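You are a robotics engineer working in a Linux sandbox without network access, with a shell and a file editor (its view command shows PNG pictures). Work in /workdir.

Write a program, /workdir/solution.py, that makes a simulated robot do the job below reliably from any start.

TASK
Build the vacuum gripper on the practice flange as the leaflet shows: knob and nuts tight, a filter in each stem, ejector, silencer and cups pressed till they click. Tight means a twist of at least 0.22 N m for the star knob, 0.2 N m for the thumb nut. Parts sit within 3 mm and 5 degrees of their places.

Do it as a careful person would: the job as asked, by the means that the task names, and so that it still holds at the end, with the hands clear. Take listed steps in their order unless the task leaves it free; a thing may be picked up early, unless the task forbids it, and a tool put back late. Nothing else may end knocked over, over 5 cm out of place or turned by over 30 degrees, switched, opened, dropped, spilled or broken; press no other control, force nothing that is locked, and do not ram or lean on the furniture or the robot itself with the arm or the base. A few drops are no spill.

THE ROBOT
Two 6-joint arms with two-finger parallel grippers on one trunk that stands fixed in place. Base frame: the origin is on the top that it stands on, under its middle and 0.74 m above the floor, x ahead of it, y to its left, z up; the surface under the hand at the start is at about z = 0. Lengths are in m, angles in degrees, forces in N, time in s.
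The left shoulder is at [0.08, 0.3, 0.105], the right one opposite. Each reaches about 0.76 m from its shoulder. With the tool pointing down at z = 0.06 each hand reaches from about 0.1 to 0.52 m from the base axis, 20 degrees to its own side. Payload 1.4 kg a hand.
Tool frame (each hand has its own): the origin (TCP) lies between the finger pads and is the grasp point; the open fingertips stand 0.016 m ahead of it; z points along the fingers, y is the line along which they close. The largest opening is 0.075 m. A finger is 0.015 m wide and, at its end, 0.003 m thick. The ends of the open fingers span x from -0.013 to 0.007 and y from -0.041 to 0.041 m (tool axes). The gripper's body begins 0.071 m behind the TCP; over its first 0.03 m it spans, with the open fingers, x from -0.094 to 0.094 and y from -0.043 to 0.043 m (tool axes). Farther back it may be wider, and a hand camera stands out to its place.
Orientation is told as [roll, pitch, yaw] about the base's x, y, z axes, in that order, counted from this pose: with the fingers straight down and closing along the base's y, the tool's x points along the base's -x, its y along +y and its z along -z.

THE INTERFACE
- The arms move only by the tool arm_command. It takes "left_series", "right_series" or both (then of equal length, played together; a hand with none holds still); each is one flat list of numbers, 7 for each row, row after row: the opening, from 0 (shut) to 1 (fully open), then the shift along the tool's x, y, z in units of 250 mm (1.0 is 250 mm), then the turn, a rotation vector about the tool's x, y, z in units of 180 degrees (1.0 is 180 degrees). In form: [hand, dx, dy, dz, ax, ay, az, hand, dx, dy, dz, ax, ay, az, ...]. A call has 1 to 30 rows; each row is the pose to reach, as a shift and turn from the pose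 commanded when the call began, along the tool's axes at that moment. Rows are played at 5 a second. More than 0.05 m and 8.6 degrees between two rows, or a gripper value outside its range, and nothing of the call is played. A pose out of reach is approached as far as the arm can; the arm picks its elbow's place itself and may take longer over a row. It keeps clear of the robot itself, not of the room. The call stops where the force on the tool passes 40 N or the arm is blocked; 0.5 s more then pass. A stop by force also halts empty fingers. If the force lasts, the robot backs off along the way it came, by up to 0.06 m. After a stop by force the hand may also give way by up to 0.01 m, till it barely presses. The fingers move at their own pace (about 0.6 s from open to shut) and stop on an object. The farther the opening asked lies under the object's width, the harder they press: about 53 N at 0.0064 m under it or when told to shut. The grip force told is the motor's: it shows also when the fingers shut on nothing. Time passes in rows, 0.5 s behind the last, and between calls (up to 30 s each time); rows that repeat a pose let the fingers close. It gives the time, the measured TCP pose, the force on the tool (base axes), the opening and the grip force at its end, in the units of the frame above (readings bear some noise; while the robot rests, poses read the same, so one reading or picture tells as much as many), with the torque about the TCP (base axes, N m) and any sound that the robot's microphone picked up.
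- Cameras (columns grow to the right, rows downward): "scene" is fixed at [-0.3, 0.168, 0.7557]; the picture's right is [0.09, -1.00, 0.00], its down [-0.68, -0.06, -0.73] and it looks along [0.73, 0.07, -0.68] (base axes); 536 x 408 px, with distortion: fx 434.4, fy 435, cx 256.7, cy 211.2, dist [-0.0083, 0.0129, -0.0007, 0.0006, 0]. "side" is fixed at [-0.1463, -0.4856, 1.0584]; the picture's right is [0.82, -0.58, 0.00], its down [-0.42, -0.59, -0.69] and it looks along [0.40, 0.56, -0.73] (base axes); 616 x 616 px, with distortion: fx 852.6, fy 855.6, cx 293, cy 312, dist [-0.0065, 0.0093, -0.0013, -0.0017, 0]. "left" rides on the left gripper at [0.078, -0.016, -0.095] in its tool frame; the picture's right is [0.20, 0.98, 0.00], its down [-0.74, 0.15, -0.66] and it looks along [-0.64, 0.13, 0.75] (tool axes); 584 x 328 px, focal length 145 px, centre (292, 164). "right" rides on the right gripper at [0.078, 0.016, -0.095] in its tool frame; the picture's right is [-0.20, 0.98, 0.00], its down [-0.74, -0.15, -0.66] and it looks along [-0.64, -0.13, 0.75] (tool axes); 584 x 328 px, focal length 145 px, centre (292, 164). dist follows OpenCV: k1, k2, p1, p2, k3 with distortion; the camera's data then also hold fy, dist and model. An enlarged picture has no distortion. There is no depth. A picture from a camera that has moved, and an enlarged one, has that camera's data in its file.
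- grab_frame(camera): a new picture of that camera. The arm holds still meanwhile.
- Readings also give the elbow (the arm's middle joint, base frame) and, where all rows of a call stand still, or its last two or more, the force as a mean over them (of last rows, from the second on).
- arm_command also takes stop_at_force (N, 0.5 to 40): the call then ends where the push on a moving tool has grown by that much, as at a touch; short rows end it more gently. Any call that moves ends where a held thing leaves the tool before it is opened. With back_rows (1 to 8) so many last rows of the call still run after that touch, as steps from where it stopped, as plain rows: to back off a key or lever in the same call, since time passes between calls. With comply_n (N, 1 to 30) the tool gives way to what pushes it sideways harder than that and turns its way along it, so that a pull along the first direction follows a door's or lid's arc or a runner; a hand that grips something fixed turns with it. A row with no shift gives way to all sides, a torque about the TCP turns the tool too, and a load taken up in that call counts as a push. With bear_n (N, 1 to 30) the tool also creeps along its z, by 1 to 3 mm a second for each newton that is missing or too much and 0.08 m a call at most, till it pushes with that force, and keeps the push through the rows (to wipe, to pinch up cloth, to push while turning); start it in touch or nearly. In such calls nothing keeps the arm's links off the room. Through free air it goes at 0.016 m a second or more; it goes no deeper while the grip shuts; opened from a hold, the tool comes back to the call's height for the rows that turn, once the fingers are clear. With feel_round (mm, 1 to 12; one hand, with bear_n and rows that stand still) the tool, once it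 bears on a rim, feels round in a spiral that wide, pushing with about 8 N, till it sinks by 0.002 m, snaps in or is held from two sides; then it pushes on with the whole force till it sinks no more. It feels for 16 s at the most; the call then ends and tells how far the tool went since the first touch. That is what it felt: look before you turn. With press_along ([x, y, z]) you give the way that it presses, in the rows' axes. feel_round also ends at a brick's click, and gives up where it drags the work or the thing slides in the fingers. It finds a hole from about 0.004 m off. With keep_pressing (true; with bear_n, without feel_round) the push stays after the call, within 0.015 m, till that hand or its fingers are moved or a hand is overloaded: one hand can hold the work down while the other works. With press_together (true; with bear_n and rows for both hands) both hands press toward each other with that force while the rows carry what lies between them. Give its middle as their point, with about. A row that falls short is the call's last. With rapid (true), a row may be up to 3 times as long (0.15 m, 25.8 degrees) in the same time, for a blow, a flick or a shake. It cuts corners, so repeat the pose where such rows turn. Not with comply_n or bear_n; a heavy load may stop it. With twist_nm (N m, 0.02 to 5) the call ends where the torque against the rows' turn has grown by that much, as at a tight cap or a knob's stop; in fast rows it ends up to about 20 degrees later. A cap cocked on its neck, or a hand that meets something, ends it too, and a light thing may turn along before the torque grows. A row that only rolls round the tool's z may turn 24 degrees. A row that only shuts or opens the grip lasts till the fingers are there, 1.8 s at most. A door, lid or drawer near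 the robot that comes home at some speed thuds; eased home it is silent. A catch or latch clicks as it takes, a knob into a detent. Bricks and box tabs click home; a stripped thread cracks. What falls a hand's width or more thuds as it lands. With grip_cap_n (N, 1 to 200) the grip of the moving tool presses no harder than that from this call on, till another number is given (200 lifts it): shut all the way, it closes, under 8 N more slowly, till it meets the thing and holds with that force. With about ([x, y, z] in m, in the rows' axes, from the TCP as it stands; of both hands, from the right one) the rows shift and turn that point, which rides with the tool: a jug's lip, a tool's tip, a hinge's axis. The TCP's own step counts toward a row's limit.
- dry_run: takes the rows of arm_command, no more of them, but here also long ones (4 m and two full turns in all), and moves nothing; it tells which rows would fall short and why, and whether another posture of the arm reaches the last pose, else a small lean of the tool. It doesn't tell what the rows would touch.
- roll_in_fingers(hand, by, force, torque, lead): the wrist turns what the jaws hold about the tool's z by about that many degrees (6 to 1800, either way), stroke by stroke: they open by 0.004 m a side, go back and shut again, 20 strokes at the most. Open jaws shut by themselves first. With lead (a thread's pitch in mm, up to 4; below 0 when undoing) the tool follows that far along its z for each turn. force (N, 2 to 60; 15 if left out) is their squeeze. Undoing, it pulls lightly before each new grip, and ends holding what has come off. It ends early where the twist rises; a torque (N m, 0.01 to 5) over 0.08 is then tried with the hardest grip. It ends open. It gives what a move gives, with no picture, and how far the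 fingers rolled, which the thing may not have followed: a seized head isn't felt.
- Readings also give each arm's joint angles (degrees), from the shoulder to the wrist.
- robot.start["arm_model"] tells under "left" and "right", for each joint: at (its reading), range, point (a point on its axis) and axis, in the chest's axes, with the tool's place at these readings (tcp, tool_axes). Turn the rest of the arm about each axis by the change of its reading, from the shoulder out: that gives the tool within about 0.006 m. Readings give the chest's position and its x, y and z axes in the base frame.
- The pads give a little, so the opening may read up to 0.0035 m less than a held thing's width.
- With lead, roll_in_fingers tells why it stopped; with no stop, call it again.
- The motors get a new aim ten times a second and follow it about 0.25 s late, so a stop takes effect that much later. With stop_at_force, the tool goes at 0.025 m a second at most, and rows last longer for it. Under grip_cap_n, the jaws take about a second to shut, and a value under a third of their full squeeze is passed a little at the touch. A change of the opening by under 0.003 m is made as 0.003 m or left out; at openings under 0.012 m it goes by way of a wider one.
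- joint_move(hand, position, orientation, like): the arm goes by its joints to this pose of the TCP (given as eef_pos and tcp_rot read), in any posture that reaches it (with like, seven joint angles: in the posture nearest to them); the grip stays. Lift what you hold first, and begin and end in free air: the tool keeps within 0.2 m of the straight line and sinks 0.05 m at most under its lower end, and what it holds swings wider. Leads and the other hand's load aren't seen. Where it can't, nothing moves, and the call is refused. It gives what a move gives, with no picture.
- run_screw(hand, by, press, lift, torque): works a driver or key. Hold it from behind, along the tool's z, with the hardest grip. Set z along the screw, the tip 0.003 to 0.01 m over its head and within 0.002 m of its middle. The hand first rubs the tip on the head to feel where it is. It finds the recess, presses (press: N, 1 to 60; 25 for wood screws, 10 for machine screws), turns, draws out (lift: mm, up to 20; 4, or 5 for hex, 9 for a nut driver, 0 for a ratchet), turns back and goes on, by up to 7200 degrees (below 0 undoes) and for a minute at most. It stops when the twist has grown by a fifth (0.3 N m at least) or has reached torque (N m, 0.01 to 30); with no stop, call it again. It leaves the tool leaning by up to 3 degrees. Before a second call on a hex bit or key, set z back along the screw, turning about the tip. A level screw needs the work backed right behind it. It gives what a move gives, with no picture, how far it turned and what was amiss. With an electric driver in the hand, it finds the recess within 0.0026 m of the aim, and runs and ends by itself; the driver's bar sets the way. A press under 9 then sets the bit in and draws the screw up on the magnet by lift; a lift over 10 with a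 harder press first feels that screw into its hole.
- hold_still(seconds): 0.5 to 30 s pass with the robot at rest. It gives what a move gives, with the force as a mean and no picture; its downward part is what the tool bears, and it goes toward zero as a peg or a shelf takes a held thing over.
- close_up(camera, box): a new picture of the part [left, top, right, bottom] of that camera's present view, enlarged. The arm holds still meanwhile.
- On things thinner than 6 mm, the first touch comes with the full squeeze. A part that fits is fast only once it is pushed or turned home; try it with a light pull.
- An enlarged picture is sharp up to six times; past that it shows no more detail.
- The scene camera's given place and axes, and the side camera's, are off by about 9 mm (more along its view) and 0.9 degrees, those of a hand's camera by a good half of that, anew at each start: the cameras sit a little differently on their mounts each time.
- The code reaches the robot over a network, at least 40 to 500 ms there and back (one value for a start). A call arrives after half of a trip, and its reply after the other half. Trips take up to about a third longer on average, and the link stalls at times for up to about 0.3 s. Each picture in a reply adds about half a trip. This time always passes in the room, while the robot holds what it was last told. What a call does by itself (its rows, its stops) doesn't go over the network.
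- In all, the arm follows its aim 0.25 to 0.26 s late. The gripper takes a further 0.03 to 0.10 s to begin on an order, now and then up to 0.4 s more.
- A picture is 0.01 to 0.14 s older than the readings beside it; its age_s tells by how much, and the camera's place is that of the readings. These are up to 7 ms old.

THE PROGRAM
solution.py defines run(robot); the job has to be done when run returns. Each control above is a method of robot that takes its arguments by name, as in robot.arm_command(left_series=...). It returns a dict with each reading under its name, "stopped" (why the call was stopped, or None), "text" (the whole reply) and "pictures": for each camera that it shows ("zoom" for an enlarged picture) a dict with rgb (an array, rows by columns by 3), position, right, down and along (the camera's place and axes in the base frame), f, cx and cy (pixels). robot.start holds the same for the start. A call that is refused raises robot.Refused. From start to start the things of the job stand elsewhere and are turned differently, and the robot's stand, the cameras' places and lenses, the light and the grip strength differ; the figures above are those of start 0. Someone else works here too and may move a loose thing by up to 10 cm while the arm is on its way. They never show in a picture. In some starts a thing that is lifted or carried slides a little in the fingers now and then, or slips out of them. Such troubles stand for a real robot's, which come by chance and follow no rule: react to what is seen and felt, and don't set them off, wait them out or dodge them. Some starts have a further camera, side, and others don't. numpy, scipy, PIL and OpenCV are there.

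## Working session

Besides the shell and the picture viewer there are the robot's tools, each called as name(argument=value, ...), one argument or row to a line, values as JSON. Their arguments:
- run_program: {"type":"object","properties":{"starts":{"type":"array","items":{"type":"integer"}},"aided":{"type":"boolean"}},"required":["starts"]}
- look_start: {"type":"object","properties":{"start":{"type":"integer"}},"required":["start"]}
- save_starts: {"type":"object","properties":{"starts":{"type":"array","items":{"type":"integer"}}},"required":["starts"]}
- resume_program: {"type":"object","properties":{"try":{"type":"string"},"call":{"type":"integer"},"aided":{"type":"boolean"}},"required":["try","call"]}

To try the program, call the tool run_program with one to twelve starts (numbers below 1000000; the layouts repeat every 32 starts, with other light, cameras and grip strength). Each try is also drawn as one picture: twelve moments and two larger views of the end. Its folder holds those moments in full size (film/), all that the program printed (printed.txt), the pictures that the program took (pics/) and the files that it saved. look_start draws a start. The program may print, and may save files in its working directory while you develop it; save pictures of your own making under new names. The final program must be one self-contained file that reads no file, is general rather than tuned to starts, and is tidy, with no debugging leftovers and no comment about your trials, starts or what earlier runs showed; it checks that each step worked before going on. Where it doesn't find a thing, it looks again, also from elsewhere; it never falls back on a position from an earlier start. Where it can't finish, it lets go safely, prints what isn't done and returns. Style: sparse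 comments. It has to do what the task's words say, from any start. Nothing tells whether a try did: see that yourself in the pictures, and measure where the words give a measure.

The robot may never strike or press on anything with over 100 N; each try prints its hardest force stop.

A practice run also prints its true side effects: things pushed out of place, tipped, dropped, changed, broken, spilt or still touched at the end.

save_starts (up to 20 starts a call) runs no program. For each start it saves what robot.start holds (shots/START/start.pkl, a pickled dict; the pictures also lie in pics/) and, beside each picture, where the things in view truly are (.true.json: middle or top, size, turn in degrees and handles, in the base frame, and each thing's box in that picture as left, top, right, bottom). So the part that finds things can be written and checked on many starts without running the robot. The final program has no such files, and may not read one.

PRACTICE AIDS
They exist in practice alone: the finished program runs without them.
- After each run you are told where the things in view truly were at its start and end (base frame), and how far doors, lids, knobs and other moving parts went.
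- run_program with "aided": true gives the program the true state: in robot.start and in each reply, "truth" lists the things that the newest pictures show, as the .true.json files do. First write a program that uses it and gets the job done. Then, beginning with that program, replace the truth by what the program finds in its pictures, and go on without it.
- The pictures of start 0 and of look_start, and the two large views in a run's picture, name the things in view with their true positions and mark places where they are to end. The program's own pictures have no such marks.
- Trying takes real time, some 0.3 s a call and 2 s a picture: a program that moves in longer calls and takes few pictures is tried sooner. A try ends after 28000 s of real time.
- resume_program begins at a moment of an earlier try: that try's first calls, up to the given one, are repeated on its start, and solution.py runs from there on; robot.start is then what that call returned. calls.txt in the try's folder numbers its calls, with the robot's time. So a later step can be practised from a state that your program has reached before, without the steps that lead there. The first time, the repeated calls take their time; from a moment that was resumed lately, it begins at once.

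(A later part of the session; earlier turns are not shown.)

```bash
cd /workdir && grep -v "candidate\|route\|   look\|stroke \|guess\|patch\|loosened\|slid\|  at " runs/065_start189/notes.txt | tail -90 | cut -c1-220; ls runs/065_start189 runs/065_start189/film
```

```text
[78 125]   drawn [652.67 273.     0.5 ] [658.73 271.72   4.35] [-0.1 -0.5  0.2]
[79 126]   drawn [632.69 273.91   0.5 ] [641.26 272.48   3.11] [ 0.9 -0.8  1.5]
[80 128]   drawn [612.71 274.82   0.5 ] [623.9  274.32   2.78] [ 2.1 -1.2  1.1]
[81 130]   drawn [592.73 275.73   0.5 ] [606.22 278.01   3.  ] [ 1.3 -0.3  1.7]
[85 137] leaflet left 0.38 [  2. 286.   0.] [ 0.   0.  -2.5]
[86 137] found keeper left [647.2 279.5   7.5] [-3.1 -7.3 88.9]
[86 137] set aside keeper [647.2 279.5   7.5] [-3.1 -7.3 88.9] -> [368.2 556.4   0. ] [  0.    0.  129.8] 0.21
[94 154] take keeper [0.75 2.18 0.7 ] [ 2.6  0.  -0.1]
[95 155] took keeper 0.0328 [ 1.9  0.  16.9] [-147.    0.   90.]
[98 158] lifted [ 1.8  0.1 17.2] [-147.2   -0.1   90.2] [-0.6  0.3 -0.7]
[105 171] set aside cup [344.3 193.9   0. ] [-0.1 -0.  -0. ] -> [240.2 472.7   0. ] [ 0.   0.  43.8] 0.15
[111 183] take cup [-0.21 -0.46 -0.66] [-0.8  1.1 -0.1]
[112 186] took cup 0.036 [ 4.7 -0.  28.1] [-174.3  -14.9  158.8]
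[115 190] lifted [ 4.1 -0.3 29.4] [-173.7  -15.8  158.7] [ 1.1  0.2 -0.6]
[122 202] set aside nut [101.7 186.3  -0. ] [-0.  0. -0.] -> [111.  49.   0.] [  0.    0.  -78.5] 1.01
[127 213] take nut [-1.25 -0.12 -0.12] [ 0.5 -0.5  0.1]
[128 214] took nut 0.0241 [-0.3 -0.  20.9] [177.4   5.6 155. ]
[131 218] lifted [-0.5  0.2 21.1] [177.3   5.5 155. ] [ 0.9  0.3 -0.3]
[143 242] take frame [-0.53  0.63 -1.31] [0.5 0.8 0.7]
[144 244] took frame 0.0479 [ 3.8  0.  20.8] [-180.    22.2    0. ]
[147 248] lifted [ 4.1  0.  20.9] [-179.8   22.3    0.2] [-0.2 -0.3 -3.6]
[159 272]   over 0.03412027416591082
[165 282] inspect frame 0.94 [0.1 0.3 0.9] [ 0.2  0.1 -0.1]
[165 282] ===== knob 1 real 343 cpu 24
[173 299] take knob [-0.55 -0.37 -0.6 ] [-0.4 -0.3  1.1]
[174 301] took knob 0.0342 [ 3.9  0.  21.4] [ 173.3  -15.  -155.7]
[177 305] lifted [ 3.1  0.1 21.1] [ 173.3  -14.7 -155.8] [ 0.2 -0.7 -0.8]
[181 311]   over 0.01918957441675749
[239 477] STOP None stopped in row 13 (left hand): the torque grew by the amount asked; the commanded pose is now the measured one
[247 487] tight [0.17 0.23 0.33 0.39 0.46 0.52 0.51 0.65]
[251 491] inspect knob 0.80 [ 0.  -0.5  0.1] [  -0.     0.2 -164. ]
[251 491] ===== stem 2 real 597 cpu 30
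[256 502] take stem [-0.23  0.93 -2.38] [ 0.1 -0.3 -0.3]
[257 503] took stem 0.0205 [ 9.5  0.  33.9] [158.2   4.1 -79.8]
[260 507] lifted [ 9.5  0.1 34.4] [158.1   4.1 -79.7] [ 0.  -0.5 -2.1]
[261 509] STOP None stopped in row 4 (left hand): the held thing left the tool; the commanded pose is now the measured one
[261 509] TROUBLE the arm stopped (stopped in row 4 (left hand): the held thing left the tool; the commanded pose is now the measured one)
[266 515] leaflet left 0.52 [  4. 288.   0.] [ 0.  0. -1.]
[271 522] found stray stem [415.4  -8.5  14.4] [0. 0. 0.]
[276 534] take stem [-0.52  0.57  0.48] [ 0.  -0.2  0.3]
[277 536] took stem 0.0209 [10.6 -0.  30.7] [152.2  -0.4 -90.7]
[280 539] lifted [10.6  0.  30.9] [152.3  -0.3 -90.7] [ 0.1  0.3 -0.9]
[284 546]   over 0.014573680907398454
[290 555] inspect stem 0.87 [-0.1  0.1  0.4] [-0.2 -0.  44.3]
[290 555] ===== stem 3 real 680 cpu 44
[295 566] take stem [-0.43  0.57  1.44] [ 0.  -1.2  0. ]
[296 567] took stem 0.0205 [ 6.6  0.  31.3] [-169.3  -12.1  137.9]
[299 570] lifted [ 6.5  0.1 31.5] [-169.1  -12.4  137.8] [-1.  -0.4 -1. ]
[309 594]   over 0.015150044908050074
[315 603] inspect stem 0.95 [ 0.2  0.  -0. ] [  -0.    -0.2 -176.1]
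[315 603] ===== stem 4 real 750 cpu 48
[322 619] take stem [-1.29  0.49 -1.46] [-1.4 -0.3  0.2]
[323 620] took stem 0.0209 [ 7.7  0.  34.3] [163.9   1.4 -85. ]
[326 624] lifted [ 7.8  0.3 34. ] [163.6   1.1 -84.9] [-1.1  0.  -0.5]
[327 627] STOP None stopped in row 6 (left hand): the held thing left the tool; the commanded pose is now the measured one
[327 627] TROUBLE the arm stopped (stopped in row 6 (left hand): the held thing left the tool; the commanded pose is now the measured one)
[332 633] leaflet left 0.30 [  2. 290.   0.] [0. 0. 0.]
[337 639] found stray stem [410.9 126.3  14.8] [180.   85.2 -90.4]
[342 649] take stem [-0.81  0.61  0.98] [-0.4 -0.6  0.5]
[343 651] took stem 0.0205 [ 9.  -0.  31.6] [158.7   6.2 -74.5]
[346 654] lifted [ 9.7 -0.1 31.7] [158.6   6.4 -74.5] [ 0.3  1.1 -1.2]
[354 670]   over 0.0144749525511087
[360 678] inspect stem 0.80 [-0.2 -0.3 -0. ] [ 0.  -0.2  7.9]
[360 678] ===== stem 5 real 848 cpu 58
[373 728] leaflet right 0.37 [ 12. 276.   0.] [0.  0.  0.5]
[374 728] gone keeper [329.1 391.5   0.1] [  0.   -0.  107.9]
[375 728] found keeper right [368.3 321.8   6.5] [ -0.3   3.2 106.9]
[380 736] found stray stem [410.2 126.3  15.7] [-180.    84.3  -90.9]
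[380 736] TROUBLE no stem can be brought to its place
[405 810] leaflet right 0.37 [  6. 288.   0.] [ 0.   0.  -1.5]
[410 816] found stray stem [410.5 126.3  15.7] [-180.    84.4  -90.8]
[410 816] TROUBLE no stem can be brought to its place
[435 886] leaflet right 0.38 [ 12. 276.   0.] [0. 0. 1.]
[440 892] found stray stem [410.7 126.3  15.8] [-180.    84.3  -90.9]
[440 892] TROUBLE no stem can be brought to its place
[465 963] leaflet right 0.38 [  6. 290.   0.] [ 0.   0.  -1.5]
[470 969] found stray stem [410.7 126.2  15.7] [-180.    84.3  -90.9]
[470 969] TROUBLE no stem can be brought to its place
[495 1042] leaflet right 0.38 [ 12. 276.   0.] [0.  0.  0.5]
[500 1049] found stray stem [410.9 126.2  15.6] [-180.    84.4  -90.8]
[500 1049] TROUBLE no stem can be brought to its place
[525 1118] leaflet right 0.38 [ 12. 276.   0.] [0.  0.  0.5]
[530 1125] found stray stem [410.8 126.   15.7] [-180.    84.4  -90.8]
[530 1125] TROUBLE no stem can be brought to its place
[555 1188] leaflet right 0.38 [  6. 290.   0.] [ 0.   0.  -1.5]
[560 1194] found stray stem [410.9 126.1  15.7] [-180.    84.4  -90.8]
[560 1194] TROUBLE no stem can be brought to its place
[585 1265] leaflet right 0.38 [  6. 290.   0.] [ 0.   0.  -1.5]
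[590 1272] found stray stem [410.8 126.1  15.7] [-180.    84.3  -90.9]
[590 1272] TROUBLE no stem can be brought to its place
runs/065_start189:
calls.txt
ck_165.pkl
ck_21.pkl
ck_251.pkl
ck_290.pkl
ck_315.pkl
ck_360.pkl
film
film.png
fits
log.pkl
notes.txt
pics
printed.txt
solution.py
texts.txt

runs/065_start189/film:
00_0s.png
01_37s.png
02_86s.png
03_132s.png
04_193s.png
05_280s.png
06_440s.png
07_608s.png
08_748s.png
09_886s.png
10_1098s.png
11_1283s.png
```

View /workdir/runs/065_start189/film.png

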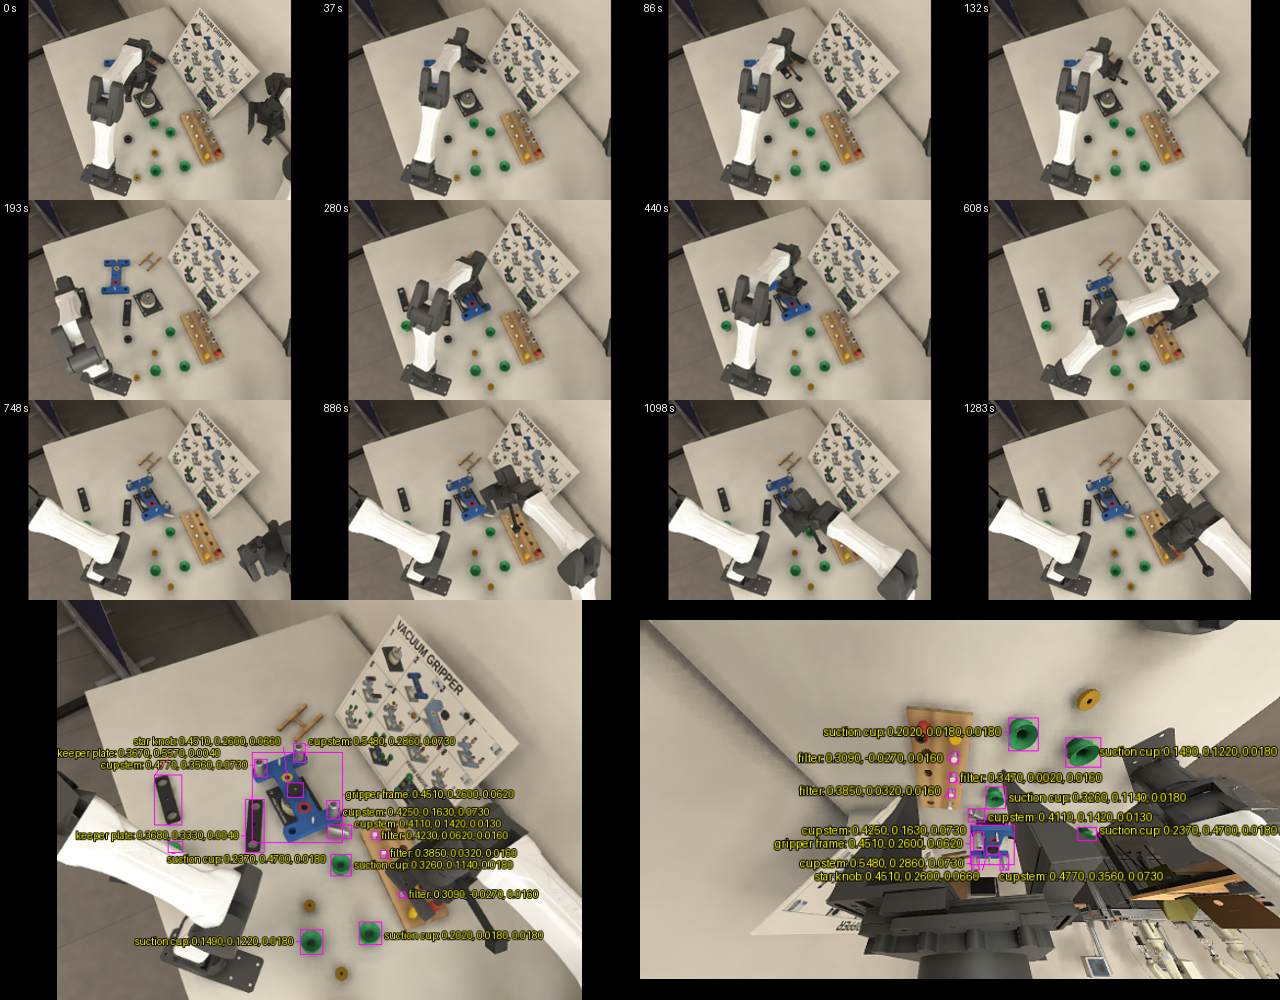

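```bash
cd /workdir && cat src/job.py
```

```text
# ---------------------------------------------------------------- the job

STEMS = [(i * STEM_AT[0], j * STEM_AT[1]) for i, j in CORNERS]
STUDS = [(-STUD_AT, 0), (STUD_AT, 0)]

# The leaflet's steps: the part, its places on the frame and its height over the frame's underside (mm).
STEPS = [('frame', [(0, 0)], 0), ('knob', [(0, 0)], FRAME_THICK), ('stem', STEMS, FRAME_THICK), ('keeper', STUDS, FRAME_THICK + COLLAR),
         ('nut', STUDS, FRAME_THICK + COLLAR + KEEPER_THICK), ('silencer', [(-PORT_AT, 0)], FRAME_THICK),
         ('ejector', [(PORT_AT, 0)], FRAME_THICK), ('filter', STEMS, FRAME_THICK + 28), ('cup', STEMS, FRAME_THICK + 32)]
ORDER = [kind for kind, *_ in STEPS]
FETCH = ('keeper', 'cup', 'knob', 'nut', 'stem', 'filter', 'keeper')


def find_flange(cell):
    cameras = [arm.camera for arm in cell.arms] + cell.fixed
    views = [cell.view(camera, cell.robot.start['pictures'][camera.name]) for camera in cameras]
    for inward in (0, 35, -25, None):
        for view in views:
            for T in candidates(cell, view, 'flange', 3):
                if confirm(cell, view.camera, 'flange', T):
                    return cell.things[-1]
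        if inward is not None:
            for arm in cell.arms:
                arm.play([np.radians([-SIDE[arm.hand] * inward, -10, 95, 85, 0, 0])] * 2)
            views = (cell.snap(camera) for camera in cameras)
    raise Trouble('the flange is nowhere to be seen')


def park(arm):
    """Folds an arm up, and turns it outward if there is room."""
    folded = np.r_[arm.aim[0], TUCKED[1], 0]
    arm.play([np.r_[arm.aim[0], TUCKED[1, 0], arm.aim[2:]], folded])
    room = Room(arm, [t.body() for t in arm.cell.things])
    way = np.linspace(folded, np.r_[SIDE[arm.hand] * math.pi / 2, folded[1:]], 12)
    if all(room.crowding(q, arm.tool.model(q), OPENING, (0.08, 0.08)) < 0.1 for q in way):
        arm.play(way[-1:])
    arm.parked = True


class Builder(Worker):
    def __init__(self, cell, flange):
        self.main, self.helper = sorted(cell.arms, key=lambda arm: arm.away(flange.p))
        super().__init__(cell, self.main)
        self.seats = []
        for kind, places, z in STEPS:
            seats = [Seat(kind, pose(np.array([x, y, FLANGE_TOP + z]) * MM), flange, PARTS[kind].entry, True) for x, y in places]
            self.seats += sorted(seats, key=lambda seat: -self.arm.away(seat.p))

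    def use(self, arm):
        """Parks the other arm, and lets this one's camera find its own fingers and the bench."""
        other = self.helper if arm is self.main else self.main
        if other.parked:
            return
        if other is self.arm:
            self.withdraw()
        park(other)
        if abs(arm.aim[0]) > 1.5:
            arm.play([np.r_[0, arm.aim[1:]]])
        self.arm, arm.parked = arm, False
        with contextlib.suppress(Trouble):
            self.overlook(apply(self.fitted[0].T, [0, -0.12, 0]))
        for width in (0.05, OPENING):
            arm.set_width(width)
            self.cell.look(arm.camera, apply(arm.T, [-0.01, 0, 0]), 0.055, things=arm.fingers)
        if self.begun:
            self.cell.look(arm.camera)

    def prepare(self):
        self.use(self.main)
        self.search()
        self.begun = True

    def ahead(self, part, seat):
        """The bodies that will stand around when a part is due for a seat."""
        step = ORDER.index(seat.kind)
        return ([t.body() for t in self.cell.things if t is not part and (t in self.fitted or t.kind not in ORDER[:step + 1])]
                + [Body(s.kind, s.T) for s in self.seats if s is not seat and not s.part and ORDER.index(s.kind) <= step])

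    def move(self, part, seat):
        self.take(part, seat.grip.hold)
        self.lift(part)
        self.insert(part, seat)

    def set_aside(self, part, seat, reserved=()):
        """Stands a part where it can be taken to its seat from. False if there is no such place."""
        now, then = self.bodies(part), self.ahead(part, seat)
        limits = [limit for limit in (0.6, 0.85) if taking_cost(self.arm, part.kind, part.T, now, limit) < math.inf]
        spots = limits and free_spots(self.main, part, now + [Body(s.kind, s.T) for s in self.seats] + list(reserved))[:30]
        for limit, T in itertools.product(limits, spots):
            spot = Seat(part.kind, T)
            if plan(self.main, T, seat, then, then, 0.6).cost < math.inf:
                spot.grip = plan(self.arm, part.T, spot, now, now, limit)
                if spot.grip.cost < math.inf:
                    note('set aside', part.kind, show(part.T), '->', show(T), '%.2f' % spot.grip.cost)
                    self.move(part, spot)
                    self.leave(spot)
                    self.let_go(part.kind)
                    self.look(part)
                    return True
        return False

    def open_seat(self, kind):
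        return next(s for s in self.seats if s.kind == kind and not s.part)

    def out_of_reach(self, part):
        """Whether a part could not be taken from where it stands once it is due."""
        seat = self.open_seat(part.kind)
        then = self.ahead(part, seat)
        return plan(self.arm, part.T, seat, then, then, 0.65).cost == math.inf

    def make_room(self):
        """Fetches the parts that lie too far, or that the growing gripper would put out of the hand's reach."""
        for kind in FETCH:
            seat = self.open_seat(kind)
            for _ in range(8):
                parts = sorted(self.loose(kind), key=lambda t: self.arm.away(t.p))
                if not any(self.out_of_reach(t) and self.bring_near(t, seat) for t in parts):
                    break

    def handiest(self, parts, seat, limit):
        """The part that is best taken to a seat, or None; sets the seat's grip."""
        grips = [plan(self.arm, t.T, seat, self.bodies(t), self.bodies(t), limit) for t in parts]
        seat.grip, part = min(zip(grips, parts), key=lambda pair: pair[0].cost)
        if seat.grip.cost < math.inf: note('chose', self.arm.hand, part.kind, show(part.T), 'cost %.2f tilt %.0f' % (seat.grip.cost, 180 - math.degrees(lean_of(seat.grip.hold))), 'stroke %.0f' % math.degrees(seat.grip.stroke))
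        return part if seat.grip.cost < math.inf else None

    def choose(self, seat):
        """A part for the seat, brought within reach if need be; the other arm helps where the main one cannot get at any."""
        for _ in range(8):
            self.use(self.main)
            if not self.loose(seat.kind):
                self.search()
            parts = sorted(self.loose(seat.kind), key=lambda t: self.arm.away(t.p))
            if not parts:
                raise Trouble(f'no {seat.kind} is to be seen')
            part = self.handiest(parts, seat, 0.7)
            if not part and any(self.bring_near(t, seat) for t in parts):
                continue
            part, parts = part or self.handiest(parts, seat, 0.95), [t for t in parts if self.helper.away(t.p) < 0.62]
            if parts and not part:
                self.use(self.helper)
                self.overlook(parts[0].p)
                self.cell.look(self.arm.camera)
                part = self.handiest(parts, seat, 0.7)
            if part:
                return part
            if not any(self.bring_near(t, seat) for t in parts):
                break
        for part in self.loose(seat.kind):
            if not part.parent and part in self.cell.things:
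                self.forget(part)
                self.search(part.p)
        raise Trouble(f'no {seat.kind} can be brought to its place')

    def bring_near(self, part, seat):
        if toppled(part.T):
            return self.turn_up(part, seat)
        return self.set_aside(part, seat) or part.kind == 'keeper' and self.draw_near(part)

    def despite(self, part, planner):
        """The smallest groups of neighbours without which the planner finds a way for a part, each with that way."""
        near = sorted((t for t in self.loose() if t.kind in PARTS and t is not part), key=lambda t: np.linalg.norm(t.p - part.p))[:3]
        enough = []
        for group in (group for size in range(3) for group in itertools.combinations(near, size)):
            way = not any(set(smaller) <= set(group) for smaller in enough) and planner(self.bodies(part, *group))
            if way:
                enough.append(group)
                yield group, way

    def clear(self, group, reserved):
        return any(not toppled(t.T) and self.set_aside(t, self.open_seat(t.kind), reserved) for t in group)

    def turn_up(self, part, seat):
        """Takes a toppled part one step toward standing, or clears a neighbour away. False if neither can be done."""
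        then = self.ahead(part, seat)
        spots = free_spots(self.main, part, self.bodies(part) + [Body(s.kind, s.T) for s in self.seats])
        handy = (T[:3, 3] for T in spots if plan(self.main, T, seat, then, then, 0.6).cost < math.inf)
        spots = list(itertools.islice(handy, 0, 60, 2))
        for group, spot in self.despite(part, lambda bodies: plan_turn(self.arm, part.body(), bodies, spots)):
            if not group:
                note('turn', part.kind, show(part.T), '->', show(spot.T), 'lean %.0f -> %.0f' % tuple(np.degrees([lean_of(part.T), lean_of(spot.T)])), 'tool', show(part.T @ spot.grip.hold), show(spot.T @ spot.grip.hold), '%.2f' % spot.grip.cost)
                self.move(part, spot)
                self.leave(spot)
                self.forget(part)
                self.let_go(part.kind)
                self.search(spot.p)
                return True
            if self.clear(group, [part.body(), Body(part.kind, spot.T)]):
                return True
        return False

    def draw_near(self, keeper):
        """Drags or tugs a keeper, or clears a neighbour out of its way. False if none of these can be done."""
        for play in (18, 0):
            for group, way in self.despite(keeper, lambda bodies: plan_drag(self.arm, keeper, bodies, play)):
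                if not group:
                    note('drag', show(keeper.T), '->', show(way.end), np.degrees(way.angles), play)
                    self.drag(keeper, way)
                    return True
                if self.clear(group, [Body('keeper', pose(tip, way.end[:3, :3] @ rz(turn))) for tip in way.tips for turn in (0, 1.5)]):
                    return True
        angles = not self.seats[0].part and plan_tug(self.arm, keeper, self.bodies(keeper), 0.01)
        if angles:
            self.tug(keeper, angles)
        return bool(angles)

    def inspect(self, seat):
        """Checks that the part stands in its seat; the seats above it then go by it."""
        part, play = seat.part, spread(1, 4, 3, 2 * (seat.kind in OBLONG))
        support = self.look(part, 0.03, play=play) or 0
        if support < SEEN:
            self.overlook(seat.p, seat.p[2] + 0.09)
            support = max(self.look(part, camera=camera, play=play) or 0 for camera in [self.arm.camera] + self.cell.fixed)
        miss = inv(seat.T) @ part.T
        note('inspect', part.kind, '%.2f' % support, show(miss))
        if support < UNSEEN or np.linalg.norm(miss[:3, 3]) > 0.0028 or lean_of(miss) > 0.07:
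            if support < UNSEEN or part.kind not in THREADS:
                self.fitted.remove(part)
                seat.part = None
            if support < UNSEEN:
                self.lose(part)
            raise Trouble(f'the {part.kind} does not sit right')
        local = pose([*part.local[:2, 3], seat.local[2, 3]], rz(yaw_of(part.local)))
        self.cell.belief.attach(part, seat.parent, local, spread(0.25, 0.15, 0.2, 0.8 * (seat.kind in OBLONG)))
        for above in self.seats[self.seats.index(seat) + 1:]:
            if part.kind == 'frame' or part.kind == 'stem' and np.linalg.norm((above.p - seat.p)[:2]) < 0.005:
                above.local, above.parent = inv(seat.T @ pose(R=rz(seat.grip.turn))) @ above.T, part

    def fasten(self, seat):
        """Screws or presses a seated part home, with a new grip if it isn't held, and lets go of it."""
        if not self.arm.held:
            hold = pressing_hold(self.arm, seat.part, self.bodies()) if seat.kind in SNAPS else None
            note('regrip', hold is not None and show(hold))
            if hold is not None:
                seat.grip = seat.grip._replace(hold=hold)
            self.take(seat.part, seat.grip.hold)
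        if seat.kind in THREADS:
            self.screw(seat)
        elif seat.kind in SNAPS:
            self.press(seat)
        else:
            self.leave(seat)
        self.let_go(seat.kind)

    def fill(self, seat):
        if not seat.part:
            if seat is self.seats[0]:
                self.make_room()
            part = self.choose(seat)
            self.cell.heard.clear()
            self.move(part, seat)
            seat.part = part
            self.fitted.append(part)
            if seat.kind in SNAPS and not self.arm.can_press(self.arm.T, seat.p):
                self.leave(seat)
                self.let_go(seat.kind)
        if self.arm.held or not (seat.kind in SNAPS and self.cell.clicked()):
            self.fasten(seat)
        if seat.kind == 'knob':
            self.cell.belief.loosen(seat.parent, spread(0.2, 0, 0, 1.5))
        self.inspect(seat)
        seat.done = True

    def recover(self, seat):
        """Frees the hand after a mishap: a part that is still held goes back to where it came from."""
        arm = self.arm
        part, arm.held = arm.held, None
        arm.aim, arm.bias = arm.aim + arm.bias, np.zeros(6)
        arm.play([arm.aim] * 2)
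        if part and arm.width < 0.6 * PARTS[part.kind].width:
            self.forget(part)
        elif part:
            arm.held = part
            with contextlib.suppress(Trouble):
                if part is not seat.part:
                    self.put_back(part)
            self.leave(seat if part is seat.part else self.home)
        arm.set_width(max(arm.width + 0.008, PARTS[seat.kind].opening))
        arm.rise(0.04)
        if part and part not in self.cell.things:
            self.search(arm.tool.p)

    def build(self):
        for seat in self.seats:
            checkpoint(self, seat)
            for _ in range(8):
                if seat.done:
                    break
                try:
                    self.fill(seat)
                except Trouble as trouble:
                    print(f'{seat.kind}: {trouble}')
                    note('TROUBLE', trouble)
                    seat.failed.append(seat.grip.tilt)
                    with contextlib.suppress(Trouble):
                        self.recover(seat)
            if not seat.done:
                raise Trouble(f'the {seat.kind} could not be fitted')

    def withdraw(self):
        arm = self.arm
        arm.play(Room(arm, self.bodies()).route(np.r_[arm.aim[0], TUCKED[0], 0]), OPENING)


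def run(robot):
    cell, builder = Cell(robot), None
    try:
        builder = Builder(cell, find_flange(cell))
        builder.prepare()
        builder.build()
        print('The gripper is built.')
    except Trouble as trouble:
        missing = [seat.kind for seat in builder.seats if not seat.done] if builder else ORDER
        print(f'Giving up: {trouble}. Not fitted: {", ".join(missing)}.')
    if builder:
        with contextlib.suppress(Trouble):
            builder.withdraw()
```

```bash
cd /workdir && cat src/plan.py src/room.py
```

```text
# ---------------------------------------------------------------- planning

# Per kind, in mm: the fingertips' height over the part's origin, its width in the grip, the opening to come at it with,
# and the heights over its seat at which it meets what takes it and at which it comes to rest.
Part = collections.namedtuple('Part', 'floor width opening entry rest')
PARTS = {kind: Part(*np.array(sizes) * MM) for kind, sizes in {
    'frame': (5, 48, 68, 30, 0), 'knob': (6, 34, 48, 14, 7), 'stem': (19, 21, 36, 10, 0), 'keeper': (1.5, 33, 50, 36, 0),
    'nut': (7, 25, 37, 12, 5), 'silencer': (15, 17, 33, 10, 0), 'ejector': (15, 21, 36, 10, 0), 'filter': (18, 10.5, 26, 12, 0),
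    'cup': (13, 38, 58, 20, 0)}.items()}
THREADS = {'knob': (1.25 * MM, 0.55), 'nut': (1.0 * MM, 0.45)}  # pitch, and the twist to read (N m), friction included
SNAPS = ('silencer', 'ejector', 'cup')
HEADINGS = {'frame': (0.0, math.pi), 'keeper': (math.pi / 2, -math.pi / 2)}
TILTS = np.radians([16, 10, 22, 28, 3, 33, 37, 41, 45, -6, -14, -22, -29])
SLEWS = np.radians(np.arange(-105, 106, 15))
HOVER, APPROACH = 0.045, 0.028
TURNING_TILTS = np.radians([*range(-48, -30, 2), *range(-30, 36, 6), *range(36, 51, 2)])
HOOK = np.array([0.002, 0, 0.012])
HOOK_SLEWS, HOOK_ROLLS = np.radians([0, -5, 5, -9, 9, -13, 13, -22, 22]), np.radians([-60, 60, -40, 40, -78, 78, -92, 92])
TUG, TUG_OPENING = 0.045, 0.028
TIP_CORNERS = np.array([(-7, 0, 13), (6, 0, 13)]) * MM

# The tool's pose in the part's frame, the part's turn in its seat, and how far the hand can turn it on from there.
Grip = collections.namedtuple('Grip', 'cost hold turn stroke tilt', defaults=(0, 0, 0))
NO_GRIP = Grip(math.inf, None)
Drag = collections.namedtuple('Drag', 'tips end angles play')


class Seat(Node):
    """A place for a part, on a thing or on the table."""

    def __init__(self, kind, local, parent=None, entry=0.0, final=False):
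        super().__init__(local, parent)
        self.kind, self.entry, self.final = kind, entry, final
        self.part, self.grip, self.done, self.failed = None, NO_GRIP, False, []


def stance(kind, heading, tilt):
    R = tool_axes(heading, tilt)
    p = -0.012 * R[:, 2]
    p[2] = PARTS[kind].floor + 0.013 * math.cos(tilt) + 0.007 * abs(math.sin(tilt))
    return pose(p, R)


def best_heading(room, kind, T, tilt, rises, limit, headings):
    """The cost and heading of the handiest stance at a part's pose."""
    bearing, best = room.arm.bearing(T[:3, 3]) - yaw_of(T), (math.inf, 0.0)
    for cost, heading in sorted((0.12 * abs(wrap(h - bearing)), h) for h in headings or bearing + SLEWS):
        if cost >= best[0]:
            break
        strain = room.strain(T @ stance(kind, heading, tilt), PARTS[kind].opening, rises, min(limit, best[0] - cost))
        if strain < limit:
            best = min(best, (cost + strain, heading))
    return best


def best_stroke(room, kind, T, tilt, rises, limit):
    """The cost, first heading and length of the longest clockwise stroke at a seat."""
    bearing, step = room.arm.bearing(T[:3, 3]) - yaw_of(T), math.radians(10)
    first, best = None, (math.inf, 0.0, 0.0)
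    for heading in bearing + step * np.arange(10, -11, -1):
        if room.strain(T @ stance(kind, heading, tilt), PARTS[kind].opening, rises if first is None else rises[:1], limit) >= limit:
            first = None
        elif first is None:
            first = heading
        elif first - heading > 4.5 * step:
            best = min(best, (1.5 / (first - heading), first, first - heading))
    return best


def taking_cost(arm, kind, T, bodies, limit, tilts=TILTS):
    room = Room(arm, bodies + [Body(kind, T)])
    return min(best_heading(room, kind, T, tilt, (0, HOVER), limit, HEADINGS.get(kind))[0] + abs(tilt) for tilt in tilts)


def pressing_hold(arm, part, bodies):
    """The handiest hold from which a seated part can be pressed home, or None."""
    room, found = Room(arm, bodies), []
    bearing = arm.bearing(part.p) - yaw_of(part.T)
    for tilt, slew in itertools.product(TILTS, SLEWS):
        hold = stance(part.kind, bearing + slew, tilt)
        if arm.can_press(part.T @ hold, part.p):
            strain = room.strain(part.T @ hold, PARTS[part.kind].opening, (0, HOVER / 2, HOVER), 0.95)
            if strain < 0.95:
                found.append((strain + abs(tilt - 0.2) + 0.12 * abs(slew), len(found), hold))
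    return min(found)[2] if found else None


def liftable(arm, part, bodies):
    lift = np.vstack([apply(raised(part.T, rise), part.shape.points) for rise in (0.02, 0.035, 0.05, 0.07)])
    room = Room(arm, bodies)
    return room.clearance(lift, room.things).min() > (-0.002 if toppled(part.T) else 0.003)


def plan(arm, source, seat, before, after, limit):
    """The best grip to take a part from a pose, among the bodies before, to a seat, among the bodies after."""
    kind, best = seat.kind, NO_GRIP
    part, goal = Body(kind, source), Body(kind, seat.T)
    if toppled(source) or not liftable(arm, part, before):
        return best
    here, there = Room(arm, before + [part]), Room(arm, after + [goal])
    rises = (0, seat.entry, seat.entry + APPROACH)
    for tilt in TILTS:
        for headings in [[h] for h in HEADINGS[kind]] if kind == 'frame' else [HEADINGS.get(kind)]:
            cost = 0.5 * abs(tilt - TILTS[0]) + 0.3 * seat.failed.count(tilt) + 0.2 * (seat.final and kind in SNAPS and tilt > 0.5)
            if cost < best.cost:
                taking, heading = best_heading(here, kind, source, tilt, (0, HOVER / 2, HOVER), limit, headings)
                cost += taking
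            if cost >= best.cost:
                continue
            if seat.final and kind in THREADS:
                giving, last, stroke = best_stroke(there, kind, seat.T, tilt, rises, limit)
            else:
                giving, last, stroke = *best_heading(there, kind, seat.T, tilt, rises, limit, headings), 0
            if cost + giving < best.cost:
                best = Grip(cost + giving, stance(kind, heading, tilt), last - heading, stroke, tilt)
    return best


def free_spots(arm, part, bodies):
    """Poses on the bench with room around them for a part, the handiest first."""
    flange, room, shape = arm.cell.all('flange')[0], Room(arm, bodies), part.shape
    rim = shape.points[::1 + len(shape.points) // 40] * [1, 1, 0]
    turns, spots = np.radians([0, 25, -25] if part.kind in OBLONG else [0]), []
    for x, y, turn in itertools.product(np.arange(-0.39, 0.4, 0.03), np.arange(-0.3, 0.13, 0.03), turns):
        p = apply(flange.T, [x, y, 0]) * [1, 1, 0] - shape.bottom * UP
        if 0.22 < arm.away(p) < 0.44:
            yaws = [arm.bearing(p) + turn - heading for heading in HEADINGS.get(part.kind, [0])]
            T = pose(p, rz(min(yaws, key=lambda yaw: abs(wrap(yaw - yaw_of(part.T))))))
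            room_left = room.clearance(np.vstack([apply(T, rim + z * UP) for z in (0.01, 0.045)])).min()
            if room_left > 0.02 and apply(inv(flange.T) @ T, rim)[:, 1].min() > -0.33:
                spots.append((0.5 * np.linalg.norm(p - part.p) + 0.1 * abs(turn) - 5 * min(room_left, 0.06), len(spots), T))
    return [T for *_, T in sorted(spots)]


def pinch(part, waist, heading, tilt):
    """The tool's pose with the pads on a waist of a round part in any pose, and their tips clear of what it rests on."""
    R = tool_axes(heading, tilt)
    T = pose(apply(part.T, waist * MM * UP) - 0.007 * R[:, 2], R)
    return raised(T, max(0, part.floor() + 0.002 - apply(T, TIP_CORNERS)[:, 2].min()))


def pinches(arm, part, bodies, lean, limit):
    """The handiest holds on a round part from which the hand can put it down at a lean, each with the hand's tilt then."""
    kind, axis, room, found = part.kind, part.T[:3, 2], Room(arm, bodies + [part]), []
    slack = math.radians(RESTS[kind].slack if lean == 0 else 12)
    headings = arm.bearing(part.middle()) + SLEWS if axis[2] < -0.99 else math.atan2(axis[1], axis[0]) + np.array([0, math.pi])
    for waist in RESTS[kind].waists:
        for heading, tilt in itertools.product(headings, TURNING_TILTS):
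            T, ends = pinch(part, waist, heading, tilt), []
            hold = inv(part.T) @ T
            for last in TURNING_TILTS:
                R = tool_axes(0, last) @ hold[:3, :3].T
                miss = abs(lean_of(R) - math.radians(lean)) / slack
                low = 1 - lowest(placed(resting(kind, R, part.T[:3, 3], 0) @ hold, room.sole)) / 0.018 if miss < 1 else math.inf
                ends += [(0.4 * miss + max(0, low) + 0.3 * abs(last), last)] * bool(low < limit)
            strain = room.strain(T, PARTS[kind].opening, (0, HOVER / 2, HOVER), limit) if ends else math.inf
            found += [(strain + 0.2 * abs(tilt) + cost, len(found), last, hold) for cost, last in sorted(ends)[:1] if strain < limit]
        if found:
            return [(last, hold) for *_, last, hold in sorted(found)[:4]]
    return []


def landings(arm, kind, holds, bodies, spots, limit):
    """Seats, with their grips, in which a pinched part can be put down; spot by spot, the handiest first."""
    room = Room(arm, bodies)
    for spot, slew in itertools.product(spots, sorted(SLEWS, key=abs)):
        for last, hold in holds:
            seat = Seat(kind, resting(kind, tool_axes(arm.bearing(spot) + slew, last) @ hold[:3, :3].T, spot, 0))
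            seat.grip = Grip(room.strain(seat.T @ hold, PARTS[kind].opening, (0, APPROACH), limit), hold)
            if seat.grip.cost < limit:
                yield seat
                break


def plan_turn(arm, part, bodies, spots):
    """The next step that brings a toppled part upright: a quarter turn, or else a move to where that can be made."""
    lying = RESTS[part.kind].leans[1]
    now, then = (180, lying) if lean_of(part.T) > 2.4 else (lying, 0)
    for lean, limit in itertools.product((then, now), (0.7, 0.9)) if liftable(arm, part, bodies) else ():
        seats = landings(arm, part.kind, pinches(arm, part, bodies, lean, limit), bodies, spots, limit)
        for seat in itertools.islice(seats, 0, 150, 7 if lean == 180 else 1):
            R = rz(math.atan2(seat.T[1, 2], seat.T[0, 2])) @ ry(math.radians(lean))
            laid = Body(part.kind, resting(part.kind, R, Body(part.kind, seat.T).middle(), 0))
            if lean == then or pinches(arm, laid, bodies, then, 0.7):
                return seat
    return None


def hook_pose(arm, tip, slew, tilt, roll):
    R = tool_axes(arm.bearing(tip) + slew, tilt) @ rz(roll)
    return pose(tip - R @ HOOK, R)


def hook_point(arm, keeper):
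    """Where shut fingertips catch a keeper: in its nearer hole."""
    hole = min((apply(keeper.T, [0, s * STEM_AT[1] * MM, 0]) for s in (-1, 1)), key=arm.away)
    return hole + 0.001 * rz(arm.bearing(hole))[:, 0] + 0.003 * UP


def drag_path(arm, keeper, veer, bend):
    """Places of the fingertips, which sink to the table, veer aside for some steps and then head for the arm's foot,
    and poses of the keeper, which trails them."""
    tips, poses = [hook_point(arm, keeper)], [pose(keeper.p * [1, 1, 0])]
    for step in range(16):
        tip = (tips[-1] - 0.02 * rz(arm.bearing(tips[-1]) + veer * (step < bend))[:, 0]) * [1, 1, 0]
        x, y, _ = trail = unit(poses[-1][:3, 3] - tip)
        poses.append(pose(tip + 0.06 * trail, rz(math.atan2(x, -y))))
        tips.append(tip + max(0.0005, tips[-1][2] - 0.007) * UP)
    return tips, poses


def eased(arm, start, tip, slew, tilt, roll):
    """The hand straightens up as it comes nearer."""
    return hook_pose(arm, tip, slew, math.asin(max(0.4, math.sin(tilt) - 2.6 * (arm.away(start) - arm.away(tip)))), roll)


def hook_angles(room, start, liked):
    """Slews, tilts and rolls at which the hand can hook a point, the handiest and those with the liked roll first."""
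    found = []
    for slew, roll in itertools.product(HOOK_SLEWS, HOOK_ROLLS):
        best = (math.inf, 0.0)
        for tilt in itertools.takewhile(lambda tilt: tilt < best[1] + 0.1 or best[0] == math.inf, np.radians(np.arange(28, 73, 1.2))):
            strain = room.strain(hook_pose(room.arm, start, slew, tilt, roll), 0, (0, 0.024), 1)
            if strain < 1:
                best = min(best, (2 * strain + tilt, tilt))
        if best[0] < math.inf:
            found.append((best[0] + 0.5 * abs(slew) + 0.3 * abs(abs(roll) - 1.05) - 0.4 * (roll == liked), slew, best[1], roll))
    return [angles for _, *angles in sorted(found)]


def plan_drag(arm, keeper, bodies, play, roll=None):
    """The path and the hand's angles by which a far keeper can be drawn to where the hand can take it,
    even if it comes to lie turned by the play (degrees) and that many millimetres short."""
    start, room = hook_point(arm, keeper), Room(arm, bodies)
    outward, ways = unit((start - keeper.p) * [1, 1, 0]), []
    for veer, bend in [(0, 0)] + list(itertools.product(np.radians([-12, 12, -24, 24, -36, 36, -48, 48, -60]), (4, 9))):
        tips, poses = drag_path(arm, keeper, veer, bend)
        if (tips[1] - start) @ outward < 0.002:
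            continue
        swept = np.array([apply(T, [[0, y, 0.005] for y in (-0.055, 0, 0.06)]) for T in poses])
        margins = np.minimum.accumulate(room.clearance(swept[3:].reshape(-1, 3)).reshape(-1, 3).min(1))
        ways += [(0.3 * abs(veer) + 0.03 * n - 10 * min(margins[n - 3], 0.05), tips[:n + 1], poses[n])
                 for n in range(4, len(tips), 2) if margins[n - 3] > 0.027 and arm.away(poses[n][:3, 3]) < 0.61]
    choices = hook_angles(room, start, roll)
    for limit, (_, tips, end) in itertools.product((0.6, 0.9), sorted(ways, key=lambda way: way[0]) if choices else []):
        short = play * MM * rz(arm.bearing(end[:3, 3]))[:, 0]
        ends = [end] + [nudged(end, np.r_[short, 0, 0, math.radians(s * play)]) for s in (-1, 1)]
        if all(taking_cost(arm, 'keeper', T, bodies, 0.6 if T is end else 0.8, np.radians([16, 28, 35, 41, 45])) < math.inf for T in ends):
            for angles in choices:
                if all(room.strain(eased(arm, start, tip, *angles), 0) < limit for tip in tips[:1:-2]):
                    return Drag(tips, end, angles, play)
    return None


def corner_pose(arm, keeper, angles, back=0.0):
    """The rolled hand with its fingers above and below a keeper's nearest corner, or so far back from there along the rest."""
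    corner = min((np.array([11 * i, 62 * j, 3]) * MM for i, j in CORNERS), key=lambda p: arm.away(apply(keeper.T, p)))
    shift = keeper.T[:3, 0] * [1, 1, 0] * math.copysign(back, corner[0])
    return pose(shift) @ hook_pose(arm, apply(keeper.T, corner), *angles)


def plan_tug(arm, keeper, bodies, short=0.0):
    """The hand's angles for pinching a very far keeper by a corner that overhangs its rest, or None."""
    room, best = Room(arm, bodies), (1.2, ())
    if keeper.p[2] < 0.008 or arm.away(keeper.p) < 0.73:
        return None
    for angles in itertools.product(*map(np.radians, (range(-30, 31, 2), range(58, 74, 2), (-84, 84)))):
        strain = room.strain(corner_pose(arm, keeper, angles, short), TUG_OPENING, limit=best[0])
        if strain < best[0]:
            best = min(best, (max(strain, room.strain(corner_pose(arm, keeper, angles, TUG + 0.025), TUG_OPENING, (0, 0.03))), angles))
    return best[1] or None


# ---------------------------------------------------------------- room for the arm

def balls(a, b, radius, n):
    return np.linspace([*a, radius], [*b, radius], n)


def placed(T, local):
    return np.column_stack([apply(T, local[:, :3]), local[:, 3]])


def lowest(spheres):
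    return (spheres[:, 2] - spheres[:, 3]).min()


def apart(a, b):
    return (np.linalg.norm(a[:, None, :3] - b[:, :3], axis=2) - a[:, 3:] - b[:, 3]).min()


def rims(spheres, eye, margin):
    """For each ball, points round its outline as seen from the eye."""
    sight = spheres[:, :3] - eye
    a = np.cross(sight, [0.1, 0.2, 1])
    b = np.cross(sight, a)
    turn = np.linspace(0, 2 * math.pi, 12, endpoint=False)[:, None, None]
    ring = np.cos(turn) * a / np.linalg.norm(a, axis=1)[:, None] + np.sin(turn) * b / np.linalg.norm(b, axis=1)[:, None]
    return np.moveaxis(spheres[:, :3] + ring * (spheres[:, 3:] + margin), 0, 1)


def finger_balls():
    z, x0, x1, y0, y1 = np.array(FINGER, float).T
    out = []
    for at in (11.5, 5, -2, -10, -18, -28, -38, -52):
        a, b, inner, outer = (np.interp(at, z, side) for side in (x0, x1, y0, y1))
        r = (outer - inner) / 2
        out.append(balls((a + r, inner + r, at), (b - r, inner + r, at), r, math.ceil((b - a) / (r + 5))))
    return np.vstack(out) * MM


FINGER_BALLS = finger_balls()
PALM_BALLS = np.vstack([balls((x, -32, -76), (x, 32, -76), 18, 4) for x in (-6, -31, -57, -82)]
                       + [balls((-44, 0, -105), (-44, 0, -150), 34, 3), [(-85, 0, -102, 22)]]) * MM
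MAST = np.vstack([balls((0, 0, 0.01), (0, 0, 0.06), 0.052, 3), balls((-0.01, 0, 0.11), (-0.16, 0, 0.54), 0.028, 16),
                  [(-0.15, 0, 0.6, 0.04), (-0.11, 0, 0.66, 0.11)]])
WRIST_MOTOR = np.array([-0.06, 0, 0.06])


def body_balls(hand):
    """The hand behind its fingers, and its camera, as balls (x, y, z, radius) in the tool frame."""
    camera = camera_place(hand)
    return np.vstack([PALM_BALLS, balls((-0.015, 0, -0.135), camera, 0.01, 7), [*camera, 0.019]])


def sole_balls(hand):
    """What meets the table first when the hand leans: the palm's corners, the fingers' heels and the camera."""
    corners = [(x, s * y, z, 0) for s in (-1, 1) for x, y, z in ((-94, 43, -71), (8, 43, -71), (-91, 23, -51))]
    return np.vstack([np.array(corners) * MM, [*camera_place(hand), 0.0145]])


def link_balls(hand, q):
    """Balls for the column and upper arm, and for the forearm and wrist."""
    base, shoulder, elbow, wrist, cross, _ = chain(hand, q)[0]
    crook = elbow + rz(q[0]) @ ry(q[1] + q[2]) @ [-0.06, 0, 0]
    motor = wrist + rz(q[0]) @ ry(q[1:4].sum()) @ WRIST_MOTOR
    heel, aside = base * [1, 1, 0.3], np.array([0, 0.06, 0])
    return (np.vstack([balls(heel - aside, heel + aside, 0.048, 2), balls(heel, base, 0.048, 3), balls(shoulder, elbow, 0.038, 7)]),
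            np.vstack([balls(elbow, crook, 0.052, 2), balls(crook, wrist, 0.036, 6), balls(wrist, cross, 0.044, 3), [[*motor, 0.05]]]))


SAFE_LOW = np.maximum(LOW, np.radians([-180, -180, 32, -180, -180, -180]))
LIFTS = np.radians([6, 12, 20, 30])
TUCKED = np.radians([[5, 85, 80, 0], [-22, 75, 85, 0]])


class Room:
    """What an arm has to keep clear of, as boxes with rounded edges. A strain is 0 with room to spare and 1 at a touch."""

    def __init__(self, arm, bodies):
        self.arm = arm
        solids = [(b.T, s) for b in list(bodies) + arm.cell.furniture() for s in b.shape.solids]
        spheres = np.vstack([MAST] + [a.balls() for a in arm.cell.arms if a.parked and a is not arm])
        self.centres = np.vstack([[apply(T, s.centre) for T, s in solids], spheres[:, :3]])
        self.axes = np.array([T[:3, :3] for T, _ in solids] + [np.eye(3)] * len(spheres))
        self.sizes = np.array([[*(s.half - s.corner), (s.z1 - s.z0) / 2, s.corner, 0] for _, s in solids]
                              + [[0, 0, 0, 0, r + 0.012] for r in spheres[:, 3]])
        self.body, self.sole, self.things = body_balls(arm.hand), sole_balls(arm.hand), slice(len(solids))

    def gaps(self, spheres, among=slice(None)):
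        """From each box (rows) to each ball (columns)."""
        sizes = self.sizes[among]
        d = np.abs((spheres[:, :3] - self.centres[among, None]) @ self.axes[among]) - sizes[:, None, :3]
        x, y, z = d[..., 0], d[..., 1], d[..., 2]
        flat = np.hypot(np.maximum(x, 0), np.maximum(y, 0)) + np.minimum(np.maximum(x, y), 0) - sizes[:, 3:4]
        return np.hypot(np.maximum(flat, 0), np.maximum(z, 0)) + np.minimum(np.maximum(flat, z), 0) - sizes[:, 4:] - spheres[:, 3]

    def clearance(self, points, among=slice(None)):
        return self.gaps(np.column_stack([points, np.zeros(len(points))]), among).min(0)

    def crowding(self, q, T, width, margins, load=None):
        """The strain of the arm and what it carries, given the margins wanted for the fingers and for the rest."""
        finger = FINGER_BALLS + [0, width / 2, 0, 0]
        tips = np.vstack([finger, finger * [1, -1, 1, 1]] + ([] if load is None else [load]))
        hand = placed(T, np.vstack([tips, self.body]))
        margin = np.where(np.arange(len(hand)) < len(tips), *margins)
        upper, fore = link_balls(self.arm.hand, q)
        coarse = self.gaps(np.vstack([placed(T, np.array([[-0.02, 0, -0.05, 0.17]])), upper[-5:], fore]))
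        gaps = self.gaps(hand, coarse[:, 0] < 0).min(0, initial=1.0)
        level = lowest(placed(T, self.sole) if load is None else hand) / margins[1]
        own = min(apart(hand[len(tips):], upper) - 0.017, apart(hand[:len(tips)], upper[2:]) - 0.01) / 0.022
        return 1 - min(1.0, (gaps / margin).min(), level, coarse[:, 1:].min() / 0.035, own)

    def strain(self, T, width, rises=(0.0,), limit=math.inf):
        """The strain of a working pose and of those above it, with the joints' limits and the errors of a stretched elbow."""
        worst = 0.0
        for rise in rises:
            U = raised(T, rise)
            q = self.arm.tool.joints_for(U)
            slack = -1.0 if q is None else min(3 * (q - SAFE_LOW)[2], (q - LOW).min() * 3, (HIGH - q).min() * 4) / 0.6
            if slack < 0 or any(np.abs(q - refused).max() < 0.08 for refused in self.arm.refused):
                return math.inf
            unsure = q[2] < 0.75 and (abs(self.arm.tool.true_joints(q) - q)[2] - 0.22) / 0.08
            worst = max(worst, 1 - slack, 0.25 - 0.57 * (q - SAFE_LOW)[2], unsure, self.crowding(q, U, width, (0.008, 0.018)))
            if worst > limit:
                break
        return worst

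    def route(self, goal):
        """Joint vectors that lead to the goal with room to spare: straight, or by way of raised ones."""
        arm = self.arm
        load = np.zeros((0, 4))
        if arm.held:
            points = apply(arm.held.local, arm.held.shape.points[::1 + len(arm.held.shape.points) // 80])
            load = np.column_stack([points, np.zeros(len(points))])
        width = arm.width if arm.held else max(arm.width, arm.grip * OPENING)
        outs, ins = ([q] + [q - [0, a, 0, 0, 0, 0] for a in LIFTS] + [np.r_[q[0], tuck, q[5]] for tuck in TUCKED] for q in (arm.aim, goal))
        stations, known = outs + ins, {}
        tips = [forward(arm.hand, q) for q in stations]

        def length(a, b):
            d = gap(tips[a], tips[b])
            return max(np.linalg.norm(d[:3]) / 0.04, np.linalg.norm(d[3:]) / 0.135)

        def strains(a, b):
            if (a, b) not in known:
                n = math.ceil(1.6 * length(a, b)) + 1
                path = np.linspace(stations[a], stations[b], n + 1)[1:n + (b != len(outs))]
                known[a, b] = [self.crowding(q, arm.tool.model(q), width, (0.03, 0.035), load) for q in path]
            return known[a, b]

        def legs(i, j):
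            stops = list(dict.fromkeys([0, i, len(outs) + j, len(outs)]))
            return list(zip(stops, stops[1:]))

        best = (math.inf, None, None)
        ways = [legs(i, j) for i in range(len(outs)) for j in range(len(ins))]
        for rows, way in sorted((sum(length(*leg) + 1 for leg in way), way) for way in ways):
            if rows > best[0]:
                break
            met = np.array([0.0] + [s for leg in way for s in strains(*leg)])
            best = min(best, (rows + 40 * (met ** 4).sum() + 300 * (met > 0.9).sum(), met.max(), way))
        note('route', best[2], 'cost %.0f worst %.2f' % best[:2])
        if best[1] > max(1, self.crowding(arm.aim, arm.tool.model(arm.aim), width, (0.03, 0.035), load)):
            raise Trouble('there is no free way')
        return [stations[b] for _, b in best[2] for _ in range(2)]
```

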